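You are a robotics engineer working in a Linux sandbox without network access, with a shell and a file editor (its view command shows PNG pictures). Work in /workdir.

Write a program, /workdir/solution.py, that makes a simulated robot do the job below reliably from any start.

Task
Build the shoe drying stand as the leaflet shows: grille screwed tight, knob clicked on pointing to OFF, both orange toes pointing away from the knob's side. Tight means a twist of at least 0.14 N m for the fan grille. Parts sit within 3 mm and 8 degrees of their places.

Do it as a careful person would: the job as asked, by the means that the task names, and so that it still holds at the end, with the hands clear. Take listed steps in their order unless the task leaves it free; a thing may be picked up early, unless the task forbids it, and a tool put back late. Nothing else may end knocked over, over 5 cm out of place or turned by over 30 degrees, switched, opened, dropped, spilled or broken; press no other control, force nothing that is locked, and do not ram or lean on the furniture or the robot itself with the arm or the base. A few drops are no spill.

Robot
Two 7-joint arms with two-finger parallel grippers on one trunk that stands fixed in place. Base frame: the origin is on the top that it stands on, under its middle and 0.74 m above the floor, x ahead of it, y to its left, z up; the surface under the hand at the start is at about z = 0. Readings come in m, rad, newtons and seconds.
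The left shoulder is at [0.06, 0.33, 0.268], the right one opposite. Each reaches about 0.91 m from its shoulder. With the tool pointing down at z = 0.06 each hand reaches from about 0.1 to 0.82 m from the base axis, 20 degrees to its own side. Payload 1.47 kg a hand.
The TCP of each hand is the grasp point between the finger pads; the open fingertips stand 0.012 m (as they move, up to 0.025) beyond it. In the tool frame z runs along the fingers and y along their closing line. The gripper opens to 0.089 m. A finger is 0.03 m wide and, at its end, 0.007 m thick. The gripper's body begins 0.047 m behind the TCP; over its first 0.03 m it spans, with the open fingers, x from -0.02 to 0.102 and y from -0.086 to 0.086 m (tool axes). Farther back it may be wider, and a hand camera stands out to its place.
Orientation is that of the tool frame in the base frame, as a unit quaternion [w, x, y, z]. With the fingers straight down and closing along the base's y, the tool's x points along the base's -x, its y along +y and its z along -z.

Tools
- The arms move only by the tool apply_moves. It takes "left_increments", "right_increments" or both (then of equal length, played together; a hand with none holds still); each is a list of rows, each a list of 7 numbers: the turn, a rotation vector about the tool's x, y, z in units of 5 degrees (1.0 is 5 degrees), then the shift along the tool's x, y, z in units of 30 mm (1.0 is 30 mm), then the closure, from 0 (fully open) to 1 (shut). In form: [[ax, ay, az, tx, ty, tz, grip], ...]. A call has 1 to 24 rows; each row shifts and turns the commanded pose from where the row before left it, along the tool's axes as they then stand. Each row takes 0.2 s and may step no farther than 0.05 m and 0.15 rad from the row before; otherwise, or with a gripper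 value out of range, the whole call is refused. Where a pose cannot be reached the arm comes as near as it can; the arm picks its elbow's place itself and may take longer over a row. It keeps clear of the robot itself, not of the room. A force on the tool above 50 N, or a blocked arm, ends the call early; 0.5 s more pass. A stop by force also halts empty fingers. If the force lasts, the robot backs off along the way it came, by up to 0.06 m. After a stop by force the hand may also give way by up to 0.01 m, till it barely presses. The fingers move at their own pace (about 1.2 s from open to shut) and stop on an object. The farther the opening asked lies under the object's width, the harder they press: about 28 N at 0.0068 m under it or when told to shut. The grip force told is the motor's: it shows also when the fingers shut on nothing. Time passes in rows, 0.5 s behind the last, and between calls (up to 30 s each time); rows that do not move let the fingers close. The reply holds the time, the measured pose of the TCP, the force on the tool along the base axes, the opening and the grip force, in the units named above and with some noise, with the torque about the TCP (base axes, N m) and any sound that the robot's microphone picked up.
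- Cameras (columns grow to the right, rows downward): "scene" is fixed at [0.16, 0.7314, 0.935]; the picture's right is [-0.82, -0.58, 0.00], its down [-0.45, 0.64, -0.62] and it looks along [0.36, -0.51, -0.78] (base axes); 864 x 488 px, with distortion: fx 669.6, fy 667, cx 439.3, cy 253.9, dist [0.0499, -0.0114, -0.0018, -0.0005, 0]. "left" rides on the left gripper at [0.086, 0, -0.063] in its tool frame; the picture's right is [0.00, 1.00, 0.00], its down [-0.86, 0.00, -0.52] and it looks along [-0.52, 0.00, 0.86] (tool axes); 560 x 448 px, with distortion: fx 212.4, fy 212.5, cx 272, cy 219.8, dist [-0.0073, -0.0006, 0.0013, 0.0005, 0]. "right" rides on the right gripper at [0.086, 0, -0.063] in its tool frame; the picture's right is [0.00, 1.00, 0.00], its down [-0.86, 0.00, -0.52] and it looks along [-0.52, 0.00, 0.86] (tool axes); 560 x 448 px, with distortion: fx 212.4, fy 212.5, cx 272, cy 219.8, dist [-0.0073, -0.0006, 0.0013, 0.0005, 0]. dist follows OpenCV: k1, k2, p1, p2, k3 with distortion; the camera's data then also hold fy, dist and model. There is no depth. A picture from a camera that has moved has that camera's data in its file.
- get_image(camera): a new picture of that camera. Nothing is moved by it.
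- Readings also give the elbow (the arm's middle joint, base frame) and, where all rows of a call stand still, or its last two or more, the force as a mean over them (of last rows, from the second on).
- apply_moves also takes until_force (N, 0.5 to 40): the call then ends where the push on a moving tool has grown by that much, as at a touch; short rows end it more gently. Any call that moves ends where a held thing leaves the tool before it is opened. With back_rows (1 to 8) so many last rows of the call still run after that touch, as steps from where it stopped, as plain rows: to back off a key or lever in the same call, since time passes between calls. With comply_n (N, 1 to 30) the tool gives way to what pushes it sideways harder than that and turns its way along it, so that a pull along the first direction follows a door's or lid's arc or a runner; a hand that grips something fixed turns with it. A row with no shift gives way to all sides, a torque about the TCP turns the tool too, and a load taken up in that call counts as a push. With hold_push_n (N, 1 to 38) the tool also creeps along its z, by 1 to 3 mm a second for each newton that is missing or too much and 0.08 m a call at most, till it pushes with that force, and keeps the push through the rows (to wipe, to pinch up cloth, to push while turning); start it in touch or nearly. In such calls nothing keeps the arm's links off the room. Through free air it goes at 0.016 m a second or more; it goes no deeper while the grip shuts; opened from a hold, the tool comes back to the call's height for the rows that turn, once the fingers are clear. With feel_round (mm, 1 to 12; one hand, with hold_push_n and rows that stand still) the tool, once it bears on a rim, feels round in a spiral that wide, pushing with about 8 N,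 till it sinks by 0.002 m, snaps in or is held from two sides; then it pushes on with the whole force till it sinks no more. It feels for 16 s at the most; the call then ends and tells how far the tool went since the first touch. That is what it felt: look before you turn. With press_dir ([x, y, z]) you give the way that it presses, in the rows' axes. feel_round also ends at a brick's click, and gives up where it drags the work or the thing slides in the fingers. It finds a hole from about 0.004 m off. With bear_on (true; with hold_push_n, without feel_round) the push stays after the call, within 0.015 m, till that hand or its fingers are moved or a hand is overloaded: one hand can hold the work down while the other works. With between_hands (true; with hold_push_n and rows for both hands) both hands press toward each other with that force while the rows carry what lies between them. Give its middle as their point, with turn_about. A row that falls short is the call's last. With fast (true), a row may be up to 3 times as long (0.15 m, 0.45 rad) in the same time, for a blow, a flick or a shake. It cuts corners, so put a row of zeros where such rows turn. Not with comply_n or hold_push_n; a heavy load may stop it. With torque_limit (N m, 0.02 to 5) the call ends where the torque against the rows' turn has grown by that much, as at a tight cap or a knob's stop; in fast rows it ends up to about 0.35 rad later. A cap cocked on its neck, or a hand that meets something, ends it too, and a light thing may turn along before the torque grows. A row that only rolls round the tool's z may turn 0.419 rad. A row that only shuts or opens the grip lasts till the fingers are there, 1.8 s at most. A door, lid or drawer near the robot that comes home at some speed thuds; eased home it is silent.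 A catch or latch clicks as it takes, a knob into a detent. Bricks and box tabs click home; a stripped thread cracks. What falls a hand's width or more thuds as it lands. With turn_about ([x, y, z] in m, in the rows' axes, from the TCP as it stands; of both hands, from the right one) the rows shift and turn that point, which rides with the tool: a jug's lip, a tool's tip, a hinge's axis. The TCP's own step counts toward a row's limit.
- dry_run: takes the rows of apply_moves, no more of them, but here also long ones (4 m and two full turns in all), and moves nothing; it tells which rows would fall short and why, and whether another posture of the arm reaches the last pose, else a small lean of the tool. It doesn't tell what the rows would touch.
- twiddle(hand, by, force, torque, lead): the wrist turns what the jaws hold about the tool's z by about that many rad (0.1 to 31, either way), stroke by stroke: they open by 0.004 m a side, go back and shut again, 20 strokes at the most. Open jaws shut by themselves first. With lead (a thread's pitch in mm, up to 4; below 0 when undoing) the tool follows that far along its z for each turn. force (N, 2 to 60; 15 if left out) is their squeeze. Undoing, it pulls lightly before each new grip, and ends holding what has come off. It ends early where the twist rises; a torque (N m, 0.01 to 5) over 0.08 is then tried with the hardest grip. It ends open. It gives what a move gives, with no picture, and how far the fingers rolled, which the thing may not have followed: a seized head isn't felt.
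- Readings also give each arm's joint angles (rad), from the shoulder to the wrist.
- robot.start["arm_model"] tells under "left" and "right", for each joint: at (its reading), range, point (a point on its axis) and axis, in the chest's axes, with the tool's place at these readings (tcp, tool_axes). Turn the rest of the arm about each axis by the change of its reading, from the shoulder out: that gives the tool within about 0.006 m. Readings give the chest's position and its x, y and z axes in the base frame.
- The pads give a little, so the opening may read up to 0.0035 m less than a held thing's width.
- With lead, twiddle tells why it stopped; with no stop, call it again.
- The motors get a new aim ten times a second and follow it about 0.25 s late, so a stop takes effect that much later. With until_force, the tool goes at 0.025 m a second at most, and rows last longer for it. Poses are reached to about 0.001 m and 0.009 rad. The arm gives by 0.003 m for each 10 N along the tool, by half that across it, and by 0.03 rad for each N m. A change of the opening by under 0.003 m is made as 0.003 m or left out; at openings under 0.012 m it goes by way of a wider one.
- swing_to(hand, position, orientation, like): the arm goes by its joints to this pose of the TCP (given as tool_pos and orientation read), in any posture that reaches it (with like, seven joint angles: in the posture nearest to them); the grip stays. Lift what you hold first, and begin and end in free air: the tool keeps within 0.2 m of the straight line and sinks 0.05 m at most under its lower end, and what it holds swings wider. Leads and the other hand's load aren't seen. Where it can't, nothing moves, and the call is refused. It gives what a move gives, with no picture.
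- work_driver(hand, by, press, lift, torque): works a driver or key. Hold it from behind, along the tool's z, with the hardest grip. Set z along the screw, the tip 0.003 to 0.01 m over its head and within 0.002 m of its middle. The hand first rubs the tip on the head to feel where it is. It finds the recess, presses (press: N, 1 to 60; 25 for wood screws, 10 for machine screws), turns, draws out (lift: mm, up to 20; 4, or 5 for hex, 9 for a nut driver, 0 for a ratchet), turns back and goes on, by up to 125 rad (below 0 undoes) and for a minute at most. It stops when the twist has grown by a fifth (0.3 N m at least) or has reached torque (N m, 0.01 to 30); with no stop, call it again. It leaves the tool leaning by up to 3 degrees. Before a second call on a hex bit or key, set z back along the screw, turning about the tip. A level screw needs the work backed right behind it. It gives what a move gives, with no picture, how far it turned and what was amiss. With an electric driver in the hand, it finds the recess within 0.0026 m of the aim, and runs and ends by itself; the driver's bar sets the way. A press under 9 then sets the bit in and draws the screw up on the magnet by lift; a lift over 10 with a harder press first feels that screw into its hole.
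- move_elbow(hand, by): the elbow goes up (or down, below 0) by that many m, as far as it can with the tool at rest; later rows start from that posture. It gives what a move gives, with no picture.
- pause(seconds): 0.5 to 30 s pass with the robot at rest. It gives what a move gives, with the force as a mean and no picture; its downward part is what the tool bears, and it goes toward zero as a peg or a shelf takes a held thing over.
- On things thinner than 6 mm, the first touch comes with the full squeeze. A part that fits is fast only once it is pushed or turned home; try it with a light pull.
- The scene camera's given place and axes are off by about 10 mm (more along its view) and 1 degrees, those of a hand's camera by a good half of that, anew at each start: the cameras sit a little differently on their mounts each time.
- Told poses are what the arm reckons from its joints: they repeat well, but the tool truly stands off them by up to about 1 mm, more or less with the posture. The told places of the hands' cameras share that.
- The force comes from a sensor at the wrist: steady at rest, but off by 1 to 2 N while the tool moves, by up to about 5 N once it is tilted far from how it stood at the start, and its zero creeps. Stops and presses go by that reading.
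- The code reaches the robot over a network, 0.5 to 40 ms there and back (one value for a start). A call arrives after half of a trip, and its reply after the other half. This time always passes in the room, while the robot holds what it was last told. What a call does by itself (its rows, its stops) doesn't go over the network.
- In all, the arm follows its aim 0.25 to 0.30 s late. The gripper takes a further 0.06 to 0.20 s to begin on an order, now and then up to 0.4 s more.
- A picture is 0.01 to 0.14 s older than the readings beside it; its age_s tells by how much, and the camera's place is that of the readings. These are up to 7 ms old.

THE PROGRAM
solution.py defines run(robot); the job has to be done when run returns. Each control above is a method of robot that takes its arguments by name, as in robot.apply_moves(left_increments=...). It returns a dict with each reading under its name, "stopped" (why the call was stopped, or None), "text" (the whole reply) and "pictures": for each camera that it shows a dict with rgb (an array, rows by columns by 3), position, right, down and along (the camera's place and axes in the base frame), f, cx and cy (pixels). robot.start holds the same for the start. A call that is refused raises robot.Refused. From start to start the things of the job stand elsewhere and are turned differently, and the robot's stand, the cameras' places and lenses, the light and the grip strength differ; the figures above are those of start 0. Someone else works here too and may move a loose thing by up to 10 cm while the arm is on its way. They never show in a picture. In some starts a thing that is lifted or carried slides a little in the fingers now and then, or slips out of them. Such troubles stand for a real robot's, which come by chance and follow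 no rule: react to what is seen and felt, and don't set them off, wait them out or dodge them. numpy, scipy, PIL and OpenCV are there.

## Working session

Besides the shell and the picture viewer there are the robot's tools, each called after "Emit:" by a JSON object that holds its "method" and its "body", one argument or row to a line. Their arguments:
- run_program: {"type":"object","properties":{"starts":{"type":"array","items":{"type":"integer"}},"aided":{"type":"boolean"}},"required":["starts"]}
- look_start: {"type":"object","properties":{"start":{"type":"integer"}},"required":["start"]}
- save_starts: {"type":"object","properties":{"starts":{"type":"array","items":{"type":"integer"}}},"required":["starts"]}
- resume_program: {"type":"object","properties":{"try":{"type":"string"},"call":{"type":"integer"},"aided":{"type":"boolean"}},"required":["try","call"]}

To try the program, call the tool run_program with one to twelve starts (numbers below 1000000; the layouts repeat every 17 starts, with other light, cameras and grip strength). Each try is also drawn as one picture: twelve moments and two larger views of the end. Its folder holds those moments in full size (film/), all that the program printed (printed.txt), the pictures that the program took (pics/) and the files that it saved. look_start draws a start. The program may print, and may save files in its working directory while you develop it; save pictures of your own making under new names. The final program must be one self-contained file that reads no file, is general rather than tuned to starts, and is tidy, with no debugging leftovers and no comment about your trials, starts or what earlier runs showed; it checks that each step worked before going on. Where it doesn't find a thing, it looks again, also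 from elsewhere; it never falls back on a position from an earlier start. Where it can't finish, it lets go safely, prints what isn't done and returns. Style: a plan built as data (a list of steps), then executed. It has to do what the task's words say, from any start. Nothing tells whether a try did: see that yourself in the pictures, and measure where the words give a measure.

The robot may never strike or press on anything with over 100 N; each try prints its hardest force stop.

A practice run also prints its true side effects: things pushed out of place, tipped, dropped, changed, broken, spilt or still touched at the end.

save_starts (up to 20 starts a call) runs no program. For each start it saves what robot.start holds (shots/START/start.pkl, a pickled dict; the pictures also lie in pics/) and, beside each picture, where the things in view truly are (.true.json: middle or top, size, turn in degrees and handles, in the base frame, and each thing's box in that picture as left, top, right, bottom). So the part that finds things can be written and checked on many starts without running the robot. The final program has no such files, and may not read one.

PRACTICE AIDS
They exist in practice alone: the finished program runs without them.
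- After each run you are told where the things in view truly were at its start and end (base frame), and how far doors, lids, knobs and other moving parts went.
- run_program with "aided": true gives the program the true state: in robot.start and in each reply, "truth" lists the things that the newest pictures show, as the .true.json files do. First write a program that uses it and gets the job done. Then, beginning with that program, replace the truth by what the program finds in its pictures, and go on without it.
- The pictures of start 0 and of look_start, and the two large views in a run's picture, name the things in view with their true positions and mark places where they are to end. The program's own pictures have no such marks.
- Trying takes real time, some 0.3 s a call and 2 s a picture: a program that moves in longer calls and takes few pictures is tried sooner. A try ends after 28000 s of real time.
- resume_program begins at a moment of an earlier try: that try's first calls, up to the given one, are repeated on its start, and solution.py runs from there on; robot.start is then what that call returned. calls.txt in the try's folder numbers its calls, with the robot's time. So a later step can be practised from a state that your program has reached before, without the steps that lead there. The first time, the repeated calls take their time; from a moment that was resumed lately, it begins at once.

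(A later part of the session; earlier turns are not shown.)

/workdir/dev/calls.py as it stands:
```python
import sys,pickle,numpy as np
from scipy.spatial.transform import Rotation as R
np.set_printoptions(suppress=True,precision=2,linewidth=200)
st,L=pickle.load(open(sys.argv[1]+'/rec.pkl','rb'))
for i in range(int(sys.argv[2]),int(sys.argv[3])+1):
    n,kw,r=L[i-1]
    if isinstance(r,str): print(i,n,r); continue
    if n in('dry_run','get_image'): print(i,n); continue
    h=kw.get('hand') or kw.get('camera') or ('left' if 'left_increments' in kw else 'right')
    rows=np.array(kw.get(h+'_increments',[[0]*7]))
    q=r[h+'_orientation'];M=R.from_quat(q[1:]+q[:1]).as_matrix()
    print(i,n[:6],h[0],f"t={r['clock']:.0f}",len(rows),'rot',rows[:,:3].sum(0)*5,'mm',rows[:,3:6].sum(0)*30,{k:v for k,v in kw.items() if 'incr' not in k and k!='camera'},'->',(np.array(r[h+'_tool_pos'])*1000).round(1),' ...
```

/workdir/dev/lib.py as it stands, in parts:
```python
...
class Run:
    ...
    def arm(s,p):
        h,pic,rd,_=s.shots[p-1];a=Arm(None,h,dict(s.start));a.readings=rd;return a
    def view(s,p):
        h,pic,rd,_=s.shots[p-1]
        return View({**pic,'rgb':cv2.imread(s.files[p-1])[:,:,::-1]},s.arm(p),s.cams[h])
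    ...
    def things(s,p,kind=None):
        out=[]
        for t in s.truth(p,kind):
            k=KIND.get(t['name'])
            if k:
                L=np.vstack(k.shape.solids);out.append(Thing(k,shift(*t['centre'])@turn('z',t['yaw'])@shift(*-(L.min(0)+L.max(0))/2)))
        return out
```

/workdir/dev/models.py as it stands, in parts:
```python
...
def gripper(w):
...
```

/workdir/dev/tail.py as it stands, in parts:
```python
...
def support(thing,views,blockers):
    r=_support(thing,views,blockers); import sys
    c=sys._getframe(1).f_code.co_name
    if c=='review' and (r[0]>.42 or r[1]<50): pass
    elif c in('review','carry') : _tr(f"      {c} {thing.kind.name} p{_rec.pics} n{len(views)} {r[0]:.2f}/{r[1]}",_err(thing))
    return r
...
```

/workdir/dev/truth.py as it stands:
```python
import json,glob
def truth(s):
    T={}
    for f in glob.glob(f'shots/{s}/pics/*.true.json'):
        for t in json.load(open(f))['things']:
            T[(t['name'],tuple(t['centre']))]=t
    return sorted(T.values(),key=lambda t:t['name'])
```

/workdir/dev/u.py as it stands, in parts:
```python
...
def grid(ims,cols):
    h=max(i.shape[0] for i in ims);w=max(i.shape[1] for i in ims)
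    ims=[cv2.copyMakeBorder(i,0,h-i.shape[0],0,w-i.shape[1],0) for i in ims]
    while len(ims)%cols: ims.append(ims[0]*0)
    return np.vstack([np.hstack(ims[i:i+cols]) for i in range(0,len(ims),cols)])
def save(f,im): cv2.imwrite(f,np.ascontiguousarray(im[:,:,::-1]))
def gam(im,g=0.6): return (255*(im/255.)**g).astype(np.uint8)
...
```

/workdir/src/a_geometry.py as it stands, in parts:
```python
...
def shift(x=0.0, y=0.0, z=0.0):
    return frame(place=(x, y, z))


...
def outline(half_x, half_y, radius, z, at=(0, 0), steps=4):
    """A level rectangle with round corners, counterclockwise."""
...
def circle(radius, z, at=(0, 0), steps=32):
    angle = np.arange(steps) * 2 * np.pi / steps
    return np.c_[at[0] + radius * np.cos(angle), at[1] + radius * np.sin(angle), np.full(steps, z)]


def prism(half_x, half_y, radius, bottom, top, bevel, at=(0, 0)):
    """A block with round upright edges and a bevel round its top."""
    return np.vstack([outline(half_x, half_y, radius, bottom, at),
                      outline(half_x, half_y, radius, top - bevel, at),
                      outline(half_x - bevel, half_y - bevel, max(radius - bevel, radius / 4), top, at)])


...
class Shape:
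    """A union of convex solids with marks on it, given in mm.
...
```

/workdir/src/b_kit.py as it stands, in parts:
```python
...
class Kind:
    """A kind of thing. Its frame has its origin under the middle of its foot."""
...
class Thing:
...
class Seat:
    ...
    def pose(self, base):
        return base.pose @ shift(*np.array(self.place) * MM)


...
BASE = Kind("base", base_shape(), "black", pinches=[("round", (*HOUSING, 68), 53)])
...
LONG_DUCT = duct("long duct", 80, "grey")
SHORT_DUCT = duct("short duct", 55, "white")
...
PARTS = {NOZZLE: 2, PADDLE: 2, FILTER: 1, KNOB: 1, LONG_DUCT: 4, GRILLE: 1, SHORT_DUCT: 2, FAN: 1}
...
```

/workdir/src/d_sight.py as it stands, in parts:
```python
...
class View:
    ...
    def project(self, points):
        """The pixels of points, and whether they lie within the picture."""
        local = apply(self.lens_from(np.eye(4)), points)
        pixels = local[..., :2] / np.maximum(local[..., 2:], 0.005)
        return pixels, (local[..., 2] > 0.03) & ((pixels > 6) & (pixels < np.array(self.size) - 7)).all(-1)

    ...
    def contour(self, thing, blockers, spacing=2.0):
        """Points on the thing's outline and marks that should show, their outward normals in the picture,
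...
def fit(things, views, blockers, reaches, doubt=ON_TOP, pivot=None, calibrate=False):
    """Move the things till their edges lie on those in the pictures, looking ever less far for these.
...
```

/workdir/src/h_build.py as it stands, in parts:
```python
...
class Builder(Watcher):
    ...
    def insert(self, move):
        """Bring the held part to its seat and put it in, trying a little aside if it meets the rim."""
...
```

```bash
cd /workdir && sed -n '49,166p' runs/016_start3/trace.txt | grep -v "until_force': 6" | cut -c1-150; echo; sed -n '84,100p' runs/016_start4/trace.txt | cut -c1-170; sed -n 1,14p runs/016_start1/trace.txt | cut -c1-170; grep SLID runs/016_start1/trace.txt
```

```text
TAKE #197 t=325.4 long duct left [  0.32 -24.03   0.08  -0.     0.   -32.19] cost 0.0
    held p46 w=0.034 err=[-0.9  0.7 -0. ] yaw=0.1 tilt=0 grip [-0.8  0.4 81.5]
  INSERT front long duct [  0.42 -21.01   0.13   0.17  -0.15  20.76] home z=0.1335
    regauge p47 sup=0.48 SLID [-0.6  0.   0.9  0.   2.6  0. ] err=[-0.8 -0.9  3.2] yaw=-0.3 tilt=0
    #217 l {'hold_push_n': 14, 'comply_n': 2} z=0.138 F=[0.4, 0.1, 15.0] M=[-0.05, -0.31, -0.04] w=0.034
    #219 l {'hold_push_n': 21, 'comply_n': 2} z=0.138 F=[0.4, 0.8, 19.0] M=[-0.13, -0.34, 0.02] w=0.034
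    gauge front long duct p48 0.5 sup=0.73 err=[-0.  -0.7  0.5] yaw=0.2 tilt=0
TAKE #223 t=363.9 long duct left [  0.64 -50.32   0.08  -0.     0.   -37.33] cost 0.0
    held p50 w=0.034 err=[-0.3  1.9 -0. ] yaw=-0.2 tilt=0 grip [-1.6 -0.  82.3]
  INSERT rear long duct [  0.53 -24.78   0.13   0.15   0.06  24.48] home z=0.1343
    #234 l {} z=0.2599 F=[0.1, 0.0, -0.9] M=[0.0, 0.01, 0.0] w=0.0 heard: thud the held thing left the tool
!!! TROUBLE #234 p50 the left arm did not get there: stopped in row 4 (left hand): the held thing left the tool; the commanded pose is now the measure
LOOK AT [ 0.47 -0.16  0.26]
TAKE #247 t=401.0 long duct left [  0.64 -50.21   0.08  -0.     0.   -36.83] cost 0.0
    held p56 w=0.034 err=[-0.5  1.7 -0. ] yaw=0.1 tilt=0 grip [-0.8 -0.1 82.8]
  INSERT rear long duct [  0.52 -24.6    0.13  -0.04  -0.11  24.36] home z=0.1348
    regauge p57 sup=0.51 SLID [-0.3  0.  -1.   0.   1.7  0. ] err=[-1.9 -0.2  0.9] yaw=-0.2 tilt=0
    #268 l {'hold_push_n': 14, 'comply_n': 2} z=0.1349 F=[-2.2, 0.3, 12.2] M=[0.1, -0.18, 0.02] w=0.034
    gauge rear long duct p58 2.7 sup=0.70 err=[ 1.4 -0.5  2.7] yaw=0.9 tilt=0
TAKE #272 t=437.5 long duct right [ 0.68 27.22  0.08 -0.   -0.    5.22] cost 0.1
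    held p60 w=0.034 err=[-0.6 -1.5 -0. ] yaw=0.4 tilt=0 grip [-1.1  0.4 82.9]
  INSERT rear long duct [  0.57  33.52   0.13   0.09   0.07 -34.27] home z=0.1349
    regauge p61 sup=0.45  err=[-1.8  0.2  0.4] yaw=-0.0 tilt=0
    #292 r {'hold_push_n': 12, 'comply_n': 2} z=0.1509 F=[-0.6, -0.3, 12.0] M=[0.03, 0.22, 0.0] w=0.034
    #294 r {'hold_push_n': 14, 'feel_round': 4} z=0.1351 F=[3.7, -4.3, 10.7] M=[-0.2, -0.09, -0.18] w=0.034 the right went: [-0.0022, 0.0006, -0.0001]
    #295 r {'hold_push_n': 14, 'comply_n': 2} z=0.135 F=[1.9, -1.6, 13.6] M=[-0.22, 0.14, -0.16] w=0.034
    gauge rear long duct p62 3.0 sup=0.68 err=[ 1.3 -0.3  3. ] yaw=-0.8 tilt=0
TAKE #299 t=493.4 short duct right [  0.41  11.06   0.06  -0.     0.   -18.51] cost 0.0
    held p64 w=0.034 err=[-0.8 -0.6 -0.5] yaw=-0.3 tilt=0 grip [-0.5  0.3 57.8]
  INSERT short duct [  0.57  33.5    0.19   0.26  -0.01 -33.55] home z=0.1898
    regauge p65 sup=0.55  err=[-1.3 -0.  -0.6] yaw=-0.5 tilt=0
    #316 r {'hold_push_n': 12, 'comply_n': 2} z=0.2055 F=[-0.2, -0.8, 12.2] M=[-0.18, 0.19, 0.0] w=0.034
    #322 r {'hold_push_n': 12, 'comply_n': 2} z=0.2056 F=[-0.1, -0.7, 11.8] M=[-0.06, 0.17, 0.0] w=0.034
    #328 r {'hold_push_n': 12, 'comply_n': 2} z=0.2056 F=[0.2, -0.5, 11.5] M=[-0.03, 0.17, 0.0] w=0.034
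    #334 r {'hold_push_n': 12, 'comply_n': 2} z=0.2055 F=[0.2, -0.1, 11.3] M=[-0.04, 0.12, -0.01] w=0.034
    #340 r {'hold_push_n': 12, 'comply_n': 2} z=0.2058 F=[-1.3, -0.5, 11.8] M=[-0.14, 0.11, -0.04] w=0.034
    #346 r {'hold_push_n': 12, 'comply_n': 2} z=0.2053 F=[0.5, 0.0, 11.0] M=[-0.08, 0.14, -0.01] w=0.034
    #352 r {'hold_push_n': 14, 'comply_n': 2} z=0.1895 F=[-2.2, -1.7, 13.7] M=[-0.14, 0.03, -0.05] w=0.034
    gauge short duct p66 5.9 sup=0.56 err=[ 4.  -0.1  5.4] yaw=-2.4 tilt=0
!!! TROUBLE #356 p66 the short duct does not sit rightly
LOOK AT [ 0.53 -0.01  0.17]
      review short duct p70 n4 0.31/605 err=[ 1.6 -0.5  5.4] yaw=-1.2 tilt=0
TAKE #365 t=578.3 short duct left [  0.59 -35.79   0.2   -0.    -0.    34.56] cost 0.0
    held p72 w=0.034 err=[ 2.8 -0.8  5.4] yaw=0.5 tilt=0 grip [ 0.6  0.2 57. ]
  INSERT short duct [  0.52 -24.63   0.19   0.01   0.26  24.49] home z=0.1890
    regauge p73 sup=0.56 SLID [-0.2  0.   3.2 -0.  -1.1 -0. ] err=[ 2.  -1.   2.7] yaw=-0.5 tilt=0
    #384 l {'hold_push_n': 14, 'comply_n': 2} z=0.1946 F=[0.2, -1.3, 13.3] M=[-0.04, 0.0, 0.01] w=0.034
    #386 l {'hold_push_n': 21, 'comply_n': 2} z=0.1948 F=[-0.9, -0.8, 20.5] M=[0.01, -0.21, 0.0] w=0.034
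    gauge short duct p74 3.7 sup=0.68 err=[ 1.8 -0.2  3.2] yaw=0.0 tilt=0
TAKE #390 t=615.9 short duct left [  0.24  -0.65   0.06  -0.     0.   -12.74] cost 0.2
    held p76 w=0.034 err=[-2.1 -0.2 -0.5] yaw=-0.3 tilt=0 grip [-2.1  0.3 57.5]
  INSERT short duct [  0.59 -35.59   0.19   0.25   0.07  35.24] home z=0.1895
    regauge p77 sup=0.43  err=[-2.6 -0.4  0.6] yaw=-0.1 tilt=0
    #409 l {'hold_push_n': 12, 'comply_n': 2} z=0.2058 F=[0.3, -0.7, 10.1] M=[-0.05, 0.11, 0.01] w=0.034
    #415 l {'hold_push_n': 12, 'comply_n': 2} z=0.2057 F=[0.2, -1.0, 12.4] M=[-0.04, 0.18, 0.01] w=0.034
    #421 l {'hold_push_n': 12, 'comply_n': 2} z=0.2056 F=[-0.1, -0.6, 11.1] M=[-0.05, 0.23, 0.01] w=0.034
    #427 l {'hold_push_n': 12, 'comply_n': 2} z=0.2058 F=[-1.0, -1.0, 12.8] M=[0.01, 0.29, 0.02] w=0.034
    #433 l {'hold_push_n': 12, 'comply_n': 2} z=0.2057 F=[-1.1, -0.2, 12.9] M=[0.0, 0.22, 0.0] w=0.034
    #439 l {'hold_push_n': 12, 'comply_n': 2} z=0.2057 F=[-1.3, -1.0, 11.4] M=[0.04, 0.24, 0.0] w=0.034
    #445 l {'hold_push_n': 14, 'comply_n': 2} z=0.1899 F=[-0.8, -0.9, 12.7] M=[-0.08, 0.11, -0.01] w=0.034
    gauge short duct p78 4.4 sup=0.64 err=[2.9 0.2 3.9] yaw=-0.5 tilt=0
!!! TROUBLE #449 p78 the short duct does not sit rightly
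LOOK AT [ 0.53 -0.01  0.17]
      review short duct p82 n4 0.40/603 err=[1.  0.3 3.9] yaw=-0.1 tilt=0
TAKE #460 t=712.0 short duct right [  0.57  33.66   0.19  -0.     0.   -33.78] cost 0.0
    held p84 w=0.034 err=[ 1.8 -0.6  3.9] yaw=0.6 tilt=0 grip [ 0.   0.1 57.6]
  INSERT short duct [  0.57  33.71   0.19   0.22   0.13 -33.87] home z=0.1896
    regauge p85 sup=0.67 SLID [-0.4  0.   2.3  0.   0.   0. ] err=[ 1.2 -0.1  1.7] yaw=0.5 tilt=0
    #477 r {'hold_push_n': 12, 'comply_n': 2} z=0.2095 F=[-0.3, 0.1, 9.9] M=[0.0, 0.26, 0.01] w=0.034
    #483 r {'hold_push_n': 12, 'comply_n': 2} z=0.2096 F=[0.3, 0.1, 11.1] M=[-0.04, 0.2, 0.0] w=0.034
    #489 r {'hold_push_n': 14, 'comply_n': 2} z=0.1937 F=[-0.9, -1.0, 13.8] M=[-0.18, 0.16, 0.0] w=0.034
    #491 r {'hold_push_n': 21, 'comply_n': 2} z=0.1939 F=[-0.4, -0.5, 20.2] M=[-0.08, -0.02, -0.02] w=0.034
    gauge short duct p86 6.0 sup=0.51 err=[ 4.4 -0.6  5.5] yaw=-2.1 tilt=0
!!! TROUBLE #495 p86 the short duct does not sit rightly
LOOK AT [ 0.54 -0.01  0.17]
      review short duct p90 n4 0.30/605 err=[ 2.3 -0.9  5.5] yaw=-1.6 tilt=0
TAKE #504 t=768.9 nozzle right [ 0.68 15.36  0.05 -0.   -0.   48.66] cost 0.3
    held p92 w=0.034 err=[-0.4 -1.1  0.1] yaw=-0.1 tilt=0 grip [-3.2  0.6 51.5]
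  SETDOWN [ 0.36 54.59  0.05  0.04  0.11  9.43]
    regauge p93 sup=0.77  err=[ 0.4 -0.7 -0.2] yaw=0.1 tilt=0
    #522 r {'until_force': 3} z=0.0513 F=[0.3, 0.4, 0.2] M=[-0.07, 0.03, -0.01] w=0.034 force
TAKE #525 t=800.9 paddle left [ 0.5  12.83  0.07 -0.    0.   -8.21] cost 0.0
    held p96 w=0.016 err=[-0.7  0.9 -0. ] yaw=0.1 tilt=0 grip [-0.7 -0.  72.1]
  SETDOWN [  0.65 -58.47   0.07  -0.35  -0.11   3.09]
    regauge p97 sup=0.71  err=[-0.1  0.   0.8] yaw=-0.4 tilt=0
    #545 l {'until_force': 3} z=0.0725 F=[-0.2, -0.4, -0.4] M=[0.06, -0.05, 0.01] w=0.016 force
TAKE #548 t=835.9 paddle right [ 0.59 19.6   0.07 -0.   -0.    9.37] cost 0.0
    held p100 w=0.016 err=[-0.4 -0.3 -0. ] yaw=0.3 tilt=0 grip [ 0.6 -0.2 72.8]
  SETDOWN [  0.35  70.8    0.07  -0.26   0.26 -11.83]
    regauge p101 sup=0.83 SLID [-0.1  0.  -1.8 -0.   0.6 -0. ] err=[-0.2 -0.4  1.6] yaw=-0.4 tilt=0
!!! TROUBLE #568 p101 the right arm did not get there: stopped in row 2 (right hand): the force on the tool changed by as much as was asked; the comma
  SETDOWN [ 0.35 70.77  0.07 -0.53  0.67 17.9 ]
    regauge p102 sup=0.13  err=[ 0.3  0.5 31.8] yaw=-0.1 tilt=1
!!! TROUBLE #574 p102 the right arm did not get there: stopped in row 2 (right hand): the force on the tool changed by as much as was asked; the comma
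  SETDOWN [ 0.35 70.78  0.07 -0.56  0.66 17.93]
    regauge p103 sup=0.13  err=[ 0.1  0.9 32.3] yaw=-0.3 tilt=1
!!! TROUBLE #579 p103 the right arm did not get there: stopped in row 2 (right hand): the force on the tool changed by as much as was asked; the comma
  SETDOWN [ 0.35 70.79  0.07 -0.64  0.64 17.91]

TAKE #353 t=547.0 short duct right [ 0.57 47.95  0.06 -0.   -0.   44.99] cost 0.0
    held p73 w=0.034 err=[ 0.9 -1.2 -0.5] yaw=-0.4 tilt=0 grip [-0.7  0.1 57.1]
  INSERT short duct [  0.56   7.27   0.19  -0.46  -0.04 -39.05] home z=0.1891
    #365 r {} z=0.2314 F=[0.2, 0.2, -0.2] M=[-0.02, 0.05, 0.01] w=0.0 heard: thud the held thing left the tool
!!! TROUBLE #365 p73 the right arm did not get there: stopped in row 6 (right hand): the held thing left the tool; the commanded pose is now the measured one
LOOK AT [0.52 0.01 0.23]
      review short duct p77 n4 0.02/351 err=[-50.3  54.1  -0.5] yaw=20.2 tilt=0
TAKE #377 t=587.1 short duct right [ 0.57 40.45  0.06 -0.   -0.   29.75] cost 0.2
    held p79 w=0.034 err=[ 0.5 -1.5 -0.5] yaw=0.7 tilt=0 grip [-1.3  0.6 57.6]
  INSERT short duct [  0.56   7.15   0.19   0.03  -0.11 -38.65] home z=0.1896
    regauge p80 sup=0.63  err=[-1.4  0.  -0.4] yaw=0.3 tilt=0
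    #395 r {'until_force': 6} z=0.2054 F=[0.2, -0.3, 0.5] M=[0.05, 0.06, 0.02] w=0.034 force
    #396 r {'hold_push_n': 12, 'comply_n': 2} z=0.2055 F=[-0.1, -0.4, 11.5] M=[0.13, 0.2, 0.02] w=0.034
    #401 r {'until_force': 6} z=0.2054 F=[-0.1, 0.1, 0.4] M=[0.02, 0.06, 0.02] w=0.034 force
    #402 r {'hold_push_n': 12, 'comply_n': 2} z=0.2053 F=[-0.3, -0.1, 11.7] M=[0.05, 0.2, 0.02] w=0.034
    #408 r {'hold_push_n': 14, 'comply_n': 2} z=0.1896 F=[-1.8, -0.3, 12.6] M=[-0.05, 0.02, -0.01] w=0.034
    gauge short duct p81 2.9 sup=0.71 err=[ 0.8 -1.1  2.4] yaw=-0.6 tilt=0
SURVEY
TAKE #38 t=59.0 fan wheel right [ 0.73 17.25  0.05 -0.39 -9.99 -2.25] cost 0.2
    held p16 w=0.0133 err=[ 0.1 -0.6 -0. ] yaw=0 tilt=0 grip [-5.5  0.3 47.6]
  SETDOWN [ 0.38 60.07  0.05  1.88 -9.75 11.67]
    regauge p17 sup=0.34  err=[-0.1  0.1  0.2] yaw=0 tilt=0
    #54 r {'until_force': 3} z=0.0482 F=[-0.1, -0.2, 0.6] M=[0.04, 0.0, 0.0] w=0.0133 force
TAKE #57 t=94.6 fan wheel right [ 0.38 60.07  0.05 -0.    0.   -0.07] cost 0.0
    held p20 w=0.0135 err=[-0.2  0.  -0. ] yaw=0 tilt=0 grip [-1.   0.4 47.4]
  INSERT fan wheel [ 0.55 30.56  0.1   0.46 -0.11  2.87] home z=0.0994
    regauge p21 sup=0.43  err=[ 0.6 -0.2  0.2] yaw=0 tilt=0
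    #76 r {'hold_push_n': 14, 'comply_n': 2} z=0.0992 F=[1.3, -0.3, 12.5] M=[0.01, 0.04, 0.02] w=0.0133
    gauge fan wheel p22 0.7 sup=0.85 err=[-0.  -0.7  0.7] yaw=0 tilt=0
TAKE #80 t=117.8 grille left [  0.35 -10.66   0.03  -0.    -0.    70.66] cost 0.0
    held p24 w=0.0593 err=[ 1.1  0.3 -0. ] yaw=0 tilt=0 grip [ 0.5  0.4 28.5]
    regauge p32 sup=0.54 SLID [ 0.1 -0.   3.5 -0.   1.3 -0. ] err=[ 0.2 -0.6  0.1] yaw=-19.6 tilt=0
    regauge p40 sup=0.77 SLID [ 0.4 -0.   4.   0.  -0.9  0. ] err=[-0.3 -1.2 -0.5] yaw=-2.1 tilt=1
```

```bash
cd /workdir && python dev/calls.py runs/016_start3 563 580 e; python - <<'E'
import sys;sys.path.insert(0,'dev')
from lib import *
R=Run('016_start3')
u.save('dev/o.png',u.grid([u.gam(cv2.imread(R.files[p-1])[:,:,::-1],.8) for p in (101,102)]+[cv2.imread(f)[:,:,::-1][:448,150:710] for f in sorted(glob.glob(R.d+'/film/*'))[-3:-2]],3))
print(sorted(glob.glob(R.d+'/film/*')))
E
```

```text
563 apply_ r t=862 6 rot [-0.03  0.11  0.  ] mm [-232.17  -40.54    0.66] {} -> [ 394.8 -211.   190.1] z [ 0.1 -0.3] yaw -150.8 F [0.3, 0.4, -0.3] w 0.016 elb [-0.02 -0.23  0.54] 
564 apply_ r t=865 8 rot [ -0.07   0.05 -29.79] mm [-148.06 -246.17   -1.52] {} -> [ 130.8 -127.2  190.2] z [ 0.3 -0.2] yaw -120.8 F [0.6, 0.3, 0.0] w 0.016 elb [-0.21 -0.37  0.38] 
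565 apply_ r t=866 4 rot [ 0.05 -0.13  0.26] mm [131.42 -27.7   -1.13] {} -> [174.6  -0.3 190.2] z [ 0.2 -0.3] yaw -120.8 F [0.2, 0.5, -0.1] w 0.016 elb [-0.16 -0.27  0.47] 
566 apply_ r t=867 3 rot [-0.   -0.03  0.26] mm [ 0.34 -0.41 82.4 ] {} -> [175.4  -0.8 108.6] z [ 0.2 -0.3] yaw -121.4 F [0.3, 0.3, 0.1] w 0.016 elb [-0.15 -0.25  0.46] 
567 get_image
568 apply_ r t=868 3 rot [-0.01 -0.63 -0.41] mm [ 0.4  -1.06 29.61] {'until_force': 6} -> [175.3   0.4 103.4] z [ 0.2 -0.3] yaw -121.3 F [0.2, 0.3, 0.5] w 0.016 elb [-0.15 -0.25  0.47] stopped in row 2 (right hand):
569 apply_ r t=869 2 rot [ 0.  0. -0.] mm [ -0.06   0.1  -20.  ] {} -> [174.8  -0.8 123. ] z [ 0.3 -0.8] yaw -121.3 F [0.4, 0.4, -0.3] w 0.016 elb [-0.15 -0.26  0.47] 
570 apply_ r t=870 2 rot [0. 0. 0.] mm [ -0.57   0.74 -66.14] {} -> [175.5  -1.1 189.7] z [-0.1 -0.6] yaw -121.3 F [0.5, 0.3, -0.2] w 0.016 elb [-0.15 -0.27  0.47] 
571 apply_ r t=872 5 rot [ -0.42  -0.05 -30.  ] mm [ 0.41 -0.89  0.54] {} -> [174.5   0.3 189. ] z [ 0.3 -0.8] yaw -91.1 F [0.3, 0.4, -0.1] w 0.016 elb [-0.14 -0.29  0.49] 
572 apply_ r t=873 3 rot [0.04 0.   0.2 ] mm [ 0.6  -0.09 83.01] {} -> [175.1  -0.8 105.8] z [ 0.3 -0.8] yaw -91.1 F [0.3, 0.3, 0.2] w 0.016 elb [-0.12 -0.26  0.5 ] 
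573 get_image
574 apply_ r t=874 3 rot [0.04 0.   0.2 ] mm [ 0.9  -0.42 26.8 ] {'until_force': 6} -> [175.2   0.2 103.5] z [ 0.3 -0.8] yaw -91.3 F [0.2, 0.4, 0.7] w 0.016 elb [-0.12 -0.26  0.5 ] stopped in row 2 (right hand):
575 apply_ r t=875 2 rot [ 0.  0. -0.] mm [ -0.28   0.12 -20.  ] {} -> [174.7  -0.3 123.9] z [ 0.3 -0.8] yaw -91.1 F [0.5, 0.3, -0.1] w 0.016 elb [-0.12 -0.27  0.5 ] 
576 apply_ r t=876 2 rot [ 0.  0. -0.] mm [ -0.92   0.38 -65.09] {} -> [175.2  -0.5 188.9] z [ 0.3 -0.8] yaw -91.3 F [0.3, 0.3, 0.0] w 0.016 elb [-0.13 -0.29  0.49] 
577 apply_ r t=877 3 rot [0. 0. 0.] mm [ 1.39 -0.88 82.89] {} -> [174.9  -0.3 105.3] z [ 0.4 -0.9] yaw -91.3 F [0.5, 0.5, 0.3] w 0.016 elb [-0.12 -0.26  0.5 ] 
578 get_image
579 apply_ r t=878 3 rot [ 0.08  0.08 -0.  ] mm [ 0.42 -0.27 26.3 ] {'until_force': 6} -> [175.3   0.6 103.5] z [ 0.4 -0.9] yaw -91.3 F [0.5, 0.2, 0.8] w 0.016 elb [-0.11 -0.26  0.5 ] stopped in row 2 (right hand):
580 apply_ r t=879 2 rot [ 0.  0. -0.] mm [ -0.31   0.14 -20.  ] {} -> [174.1  -0.1 124.3] z [ 0.3 -0.8] yaw -91.1 F [0.4, 0.3, -0.1] w 0.016 elb [-0.12 -0.27  0.5 ] 
['/workdir/runs/016_start3/film/00_0s.png', '/workdir/runs/016_start3/film/01_25s.png', '/workdir/runs/016_start3/film/02_79s.png', '/workdir/runs/016_start3/film/03_103s.png', '/workdir/runs/016_start3/film/04_144s.png', '/workdir/runs/016_start3/film/05_238s.png', '/workdir/runs/016_start3/film/06_332s.png', '/workdir/runs/016_start3/film/07_413s.png', '/workdir/runs/016_start3/film/08_572s.png', '/workdir/runs/016_start3/film/09_706s.png', '/workdir/runs/016_start3/film/10_922s.png', '/workdir/runs/016_start3/film/11_922s.png']
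```

View /workdir/dev/o.png

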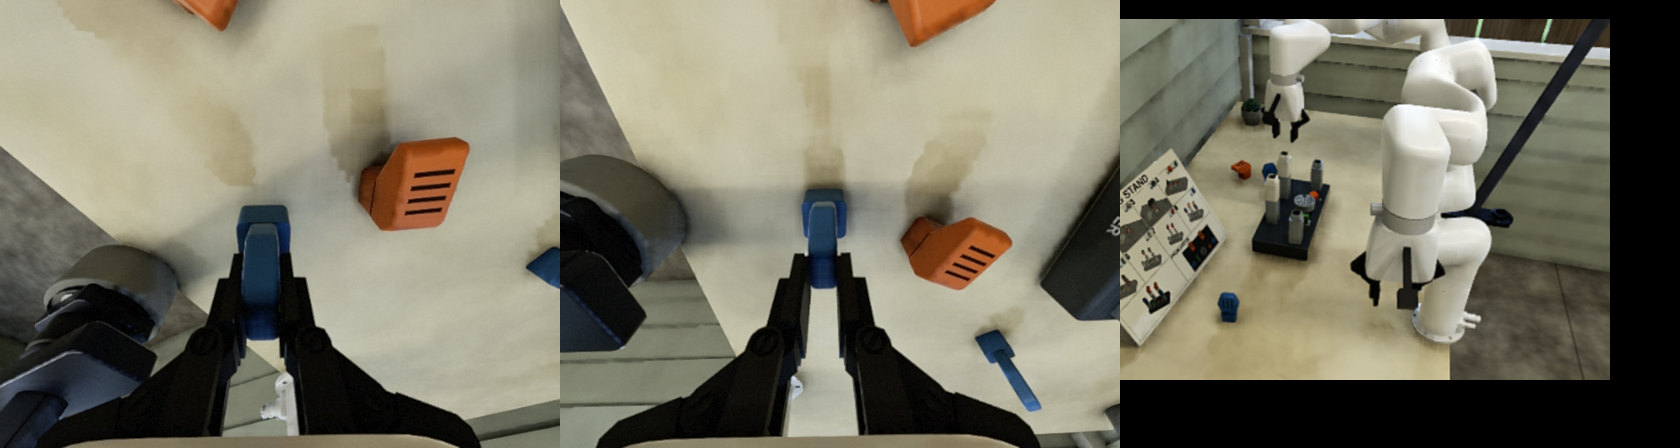

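```bash
cd /workdir && cat >> dev/lib.py <<'E'
def crop(v,t,r=40,z=6,others=(),g=.8):
    c=v.project(t.middle)[0];x0,y0=np.clip(c.astype(int)-r,0,np.array(v.size)-2*r)
    im=cv2.resize(u.gam(v.rgb[y0:y0+2*r,x0:x0+2*r],g),None,fx=z,fy=z,interpolation=cv2.INTER_CUBIC)
    for q in v.project(v.contour(t,list(others),1.5)[0])[0]: cv2.circle(im,tuple(int(x) for x in (q-[x0,y0]+.5)*z),1,(0,255,0),-1)
    return im
def nearest(R,p,kind):
    a=R.arm(p);T=R.things(p,kind);return min(T,key=lambda t:np.linalg.norm((t.middle-a.pose[:3,3])*[1,1,.3])) if T else None
E
cat > dev/t_duct.py <<'E'
from lib import *
R=Run('016_start3');ims=[]
for p,k in ((63,SHORT_DUCT),(64,SHORT_DUCT),(65,SHORT_DUCT),(66,SHORT_DUCT),(60,LONG_DUCT),(62,LONG_DUCT)):
    v=R.view(p);t=nearest(R,p,k);ims.append(crop(v,t,55,5))
u.save('o.png',u.grid(ims,3))
E
cd dev; python t_duct.py
```

```text
(no output)
```

View /workdir/dev/o.png

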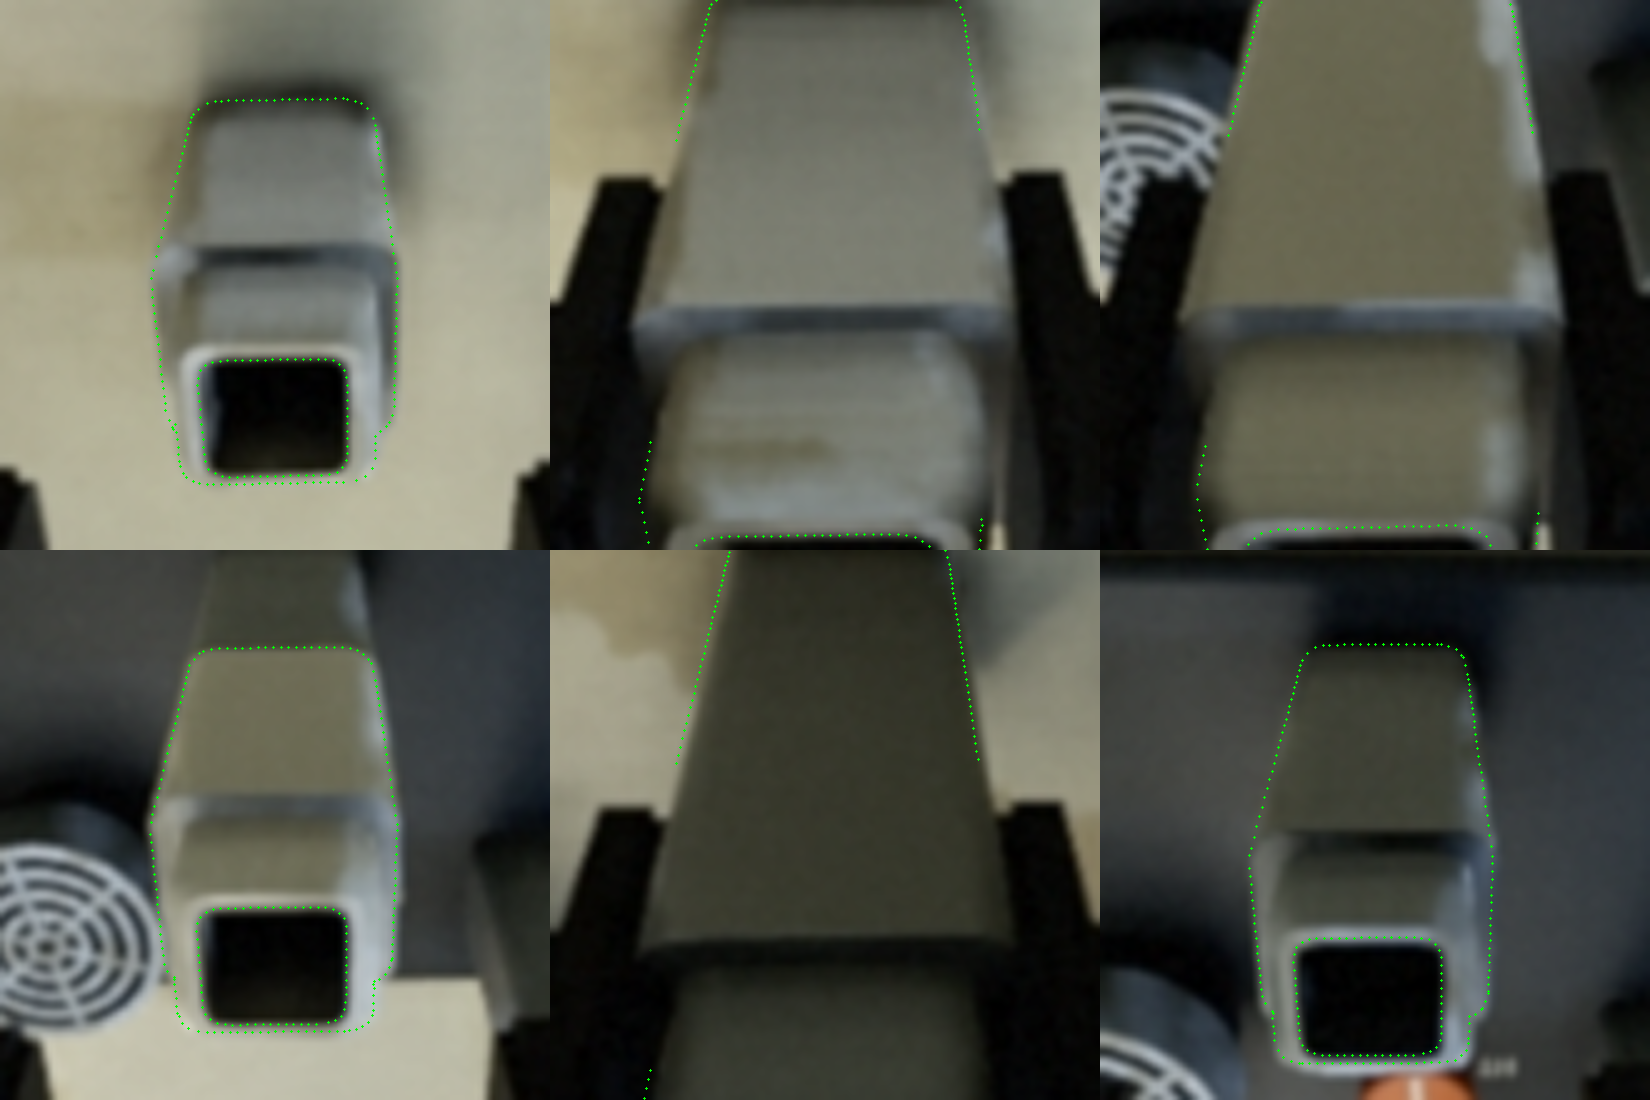

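```bash
cd /workdir && cat > dev/data.py <<'E'
from lib import *
import re
def collect(runs,kinds):
    """(tag,run,p,view,true thing,others) for hover/held/carry/gauge pictures"""
    D=[]
    for r in runs:
        R=Run(r);cur=None
        for l in open(R.d+'/trace.txt'):
            m=re.match(r'TAKE #\d+ t=\S+ (.*) (left|right) ',l)
            if m: cur=[k for k in [*PARTS,BASE] if k.name==m[1]][0]
            if cur not in kinds: continue
            tags=[]
            m=re.match(r'\s+held p(\d+)',l)
            if m: tags=[('hover',int(m[1])-1),('held',int(m[1]))]
            m=re.match(r'\s+regauge .*?p(\d+)',l)
            if m and 'SLID' not in l and not any(d[1] is R and d[2]==int(m[1]) for d in D): tags=[('carry',int(m[1]))]
            m=re.match(r'\s+gauge (.*) p(\d+)',l)
            if m and cur.name in m[1] and int(m[2])<len(R.files)-1: tags=[('gauge',int(m[2]))]
            for tag,p in tags:
                t=nearest(R,p,cur)
                if t is None or (tag=='gauge' and any(d[1] is R and d[2]==p for d in D)): continue
                if cur is SHORT_DUCT: t.pose=shift(z=-.0005)@t.pose
                D.append((tag,R,p,R.view(p),t,[o for o in R.things(p) if np.linalg.norm(o.middle-t.middle)>.005]))
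    return D
def evaluate(D,kindmap,z=False,show=True):
    E=collections.defaultdict(list);S=[]
    for tag,R,p,v,t0,oth in D:
        t=Thing(kindmap[t0.kind],t0.pose)
        fit([t],[v],oth,(4,3,2,2),doubt=np.array([.003,.003,0,0,0,.1]))
        s=support(t,[v],oth)[0];S.append(s);e=v.gripper.pose[:3,:3].T@(t.pose-t0.pose)[:3,3]*1000
        t1=Thing(t.kind,t.pose);fit([t1],[v],oth,(4,3,3,2,2),doubt=np.array([.01,.01,.01,0,0,.1]))
        E[tag].append([e[0],e[1],(t1.pose-t0.pose)[2,3]*1000,s])
    out=' | '.join(f"{k} x {np.mean(e,0)[0]:+.2f}±{np.std(e,0)[0]:.1f} z {np.mean(e,0)[2]:+.1f}±{np.std(e,0)[2]:.1f} s{np.mean(e,0)[3]:.2f}" for k,e in E.items())
    return np.mean(S),out,E
E
cat > dev/t_duct2.py <<'E'
from data import *
D=collect(['015','016_start2','016_start3','016_start4'],[LONG_DUCT,SHORT_DUCT]);print(len(D))
def mk(body,hw=17,rad=5.5,bev=.7,sp=13.4,srad=3.5,tz=3,tw=3,H=16,hole=9.5,hrad=3,fb=0,sh=False):
    b=prism(hw,hw,rad,fb,body,bev)
    if fb: b=np.vstack([b,outline(hw-fb,hw-fb,rad-fb,0)])
    s=np.vstack([outline(sp,sp,srad,body),outline(sp,sp,srad,body+H-tz),outline(sp-tw,sp-tw,max(srad-tw/2,1),body+H)])
    return Kind('d',Shape([b,s],[(outline(hole,hole,hrad,body+H),1)]))
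def test(**k):
    s,out,E=evaluate(D,{LONG_DUCT:mk(80,**k),SHORT_DUCT:mk(55,**k)});print(k,'%.3f'%s,out,flush=True);return s
if __name__=='__main__':
  test()
  for k in [dict(tz=6,tw=2),dict(tz=6,tw=1.5),dict(tz=4,tw=1.5),dict(hole=9.8),dict(hole=9.2),dict(H=16.5),dict(H=15.5),dict(hw=16.8),dict(hw=17.2),dict(fb=.7),dict(hrad=2),dict(sp=13),dict(sp=13.8),dict(rad=4.5)]: test(**k)
E
cd dev; time python t_duct2.py
```

```text
104
{} 0.621 hover x -0.36±0.4 z +0.8±0.7 s0.71 | held x -0.95±0.5 z +1.1±0.4 s0.53 | carry x -0.79±0.5 z +1.3±0.5 s0.54 | gauge x -0.45±0.3 z +1.4±0.6 s0.70
{'tz': 6, 'tw': 2} 0.616 hover x -0.44±0.5 z +0.9±0.7 s0.71 | held x -0.66±0.4 z +0.9±0.5 s0.52 | carry x -0.72±0.5 z +1.2±0.4 s0.55 | gauge x -0.52±0.3 z +1.5±0.6 s0.69
{'tz': 6, 'tw': 1.5} 0.617 hover x -0.40±0.5 z +0.6±0.7 s0.71 | held x -0.50±0.4 z +0.8±0.4 s0.51 | carry x -0.61±0.5 z +0.9±0.4 s0.55 | gauge x -0.48±0.3 z +1.3±0.5 s0.69
{'tz': 4, 'tw': 1.5} 0.623 hover x -0.40±0.5 z +0.7±0.7 s0.71 | held x -0.49±0.4 z +0.7±0.5 s0.51 | carry x -0.61±0.5 z +1.0±0.4 s0.56 | gauge x -0.48±0.3 z +1.3±0.6 s0.70
{'hole': 9.8} 0.619 hover x -0.39±0.4 z +0.0±0.9 s0.70 | held x -0.88±0.5 z +0.9±0.4 s0.53 | carry x -0.80±0.5 z +1.2±0.5 s0.54 | gauge x -0.42±0.3 z +0.7±0.7 s0.69
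{'hole': 9.2} 0.594 hover x -0.15±0.4 z +1.1±0.9 s0.68 | held x -0.84±0.5 z +0.9±0.4 s0.50 | carry x -0.70±0.6 z +1.2±0.5 s0.52 | gauge x -0.20±0.2 z +2.0±0.7 s0.67
{'H': 16.5} 0.665 hover x -0.09±0.5 z +0.4±0.7 s0.72 | held x -0.55±0.5 z +0.7±0.4 s0.60 | carry x -0.57±0.7 z +0.7±0.5 s0.63 | gauge x -0.12±0.3 z +1.1±0.6 s0.71
{'H': 15.5} 0.581 hover x -0.63±0.4 z +1.2±0.8 s0.70 | held x -0.85±0.7 z +1.5±0.5 s0.46 | carry x -0.76±0.4 z +1.9±0.4 s0.46 | gauge x -0.74±0.3 z +1.7±0.7 s0.69
{'hw': 16.8} 0.585 hover x -0.32±0.4 z +1.5±0.8 s0.69 | held x -0.77±0.5 z +1.3±0.4 s0.50 | carry x -0.66±0.4 z +1.5±0.5 s0.49 | gauge x -0.43±0.3 z +2.0±0.7 s0.65
{'hw': 17.2} 0.647 hover x -0.42±0.4 z -0.1±0.8 s0.72 | held x -1.07±0.5 z +0.9±0.4 s0.55 | carry x -0.97±0.6 z +1.1±0.5 s0.59 | gauge x -0.47±0.3 z +0.7±0.6 s0.73
{'fb': 0.7} 0.611 hover x -0.35±0.4 z +0.9±0.8 s0.71 | held x -0.83±0.5 z +1.2±0.4 s0.51 | carry x -0.61±0.4 z +1.5±0.5 s0.52 | gauge x -0.45±0.3 z +1.4±0.7 s0.70
{'hrad': 2} 0.619 hover x -0.36±0.4 z +0.6±0.8 s0.71 | held x -0.94±0.5 z +1.0±0.4 s0.52 | carry x -0.79±0.5 z +1.3±0.5 s0.54 | gauge x -0.46±0.3 z +1.3±0.6 s0.70
{'sp': 13} 0.617 hover x -0.39±0.4 z +0.8±0.7 s0.72 | held x -0.94±0.5 z +1.2±0.4 s0.52 | carry x -0.82±0.5 z +1.4±0.5 s0.53 | gauge x -0.45±0.3 z +1.4±0.6 s0.70
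{'sp': 13.8} 0.622 hover x -0.37±0.4 z +0.7±0.8 s0.71 | held x -0.84±0.4 z +0.9±0.4 s0.52 | carry x -0.78±0.5 z +1.1±0.4 s0.55 | gauge x -0.44±0.2 z +1.3±0.6 s0.71
{'rad': 4.5} 0.643 hover x -0.41±0.4 z +0.3±0.8 s0.72 | held x -1.06±0.5 z +1.0±0.4 s0.54 | carry x -0.91±0.6 z +1.2±0.5 s0.58 | gauge x -0.46±0.3 z +1.0±0.5 s0.73
real	0m26.459s
user	0m25.939s
sys	0m0.947s
```

```bash
cd /workdir && cat >> dev/data.py <<'E'
def descend(f,P,steps,rounds=3):
    best=f(**P)[0]
    for r in range(rounds):
        for k,st in steps.items():
            st=st/(1.5**r)
            for sg in (1,-1):
                moved=False
                while True:
                    Q={**P,k:round(P[k]+sg*st,2)}
                    try: s=f(**Q)[0]
                    except Exception as e: break
                    if s>best+.0008: P,best,moved=Q,s,True
                    else: break
                if moved: break
        print(P,'%.3f'%best,f(**P)[1],flush=True)
    return P
E
cat > dev/t_duct3.py <<'E'
from t_duct2 import *
f=lambda **k: evaluate(D,{LONG_DUCT:mk(80,**k),SHORT_DUCT:mk(55,**k)})
descend(f,dict(H=16.5,hw=17.1,rad=5,bev=.7,sp=13.4,srad=3.5,tz=4,tw=2,hole=9.6,hrad=2.5),dict(H=.3,hw=.15,rad=1,hole=.15,tw=.6,tz=1.5,sp=.3,hrad=.8,srad=1,bev=.4))
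E
cd dev; time python t_duct3.py
```

```text
104
{'H': 16.8, 'hw': 17.1, 'rad': 5, 'bev': 0.3, 'sp': 13.4, 'srad': 4.5, 'tz': 2.5, 'tw': 2, 'hole': 9.6, 'hrad': 2.5} 0.704 hover x -0.01±0.5 z -0.9±0.8 s0.72 | held x -0.33±0.5 z +0.0±0.4 s0.65 | carry x -0.40±0.8 z +0.0±0.5 s0.71 | gauge x -0.02±0.3 z +0.1±0.7 s0.75
{'H': 16.8, 'hw': 17.1, 'rad': 5, 'bev': 0.03, 'sp': 13.4, 'srad': 4.5, 'tz': 2.5, 'tw': 2, 'hole': 9.6, 'hrad': 3.03} 0.706 hover x +0.00±0.5 z -0.8±0.8 s0.72 | held x -0.32±0.5 z +0.1±0.4 s0.65 | carry x -0.38±0.8 z +0.1±0.5 s0.71 | gauge x -0.00±0.3 z +0.1±0.7 s0.76
{'H': 16.8, 'hw': 17.1, 'rad': 5, 'bev': 0.03, 'sp': 13.4, 'srad': 4.5, 'tz': 2.5, 'tw': 1.73, 'hole': 9.6, 'hrad': 3.03} 0.708 hover x +0.03±0.5 z -0.9±0.8 s0.73 | held x -0.28±0.5 z -0.0±0.5 s0.65 | carry x -0.35±0.9 z -0.0±0.5 s0.71 | gauge x +0.02±0.3 z +0.1±0.7 s0.75
real	1m48.397s
user	1m48.140s
sys	0m0.696s
```

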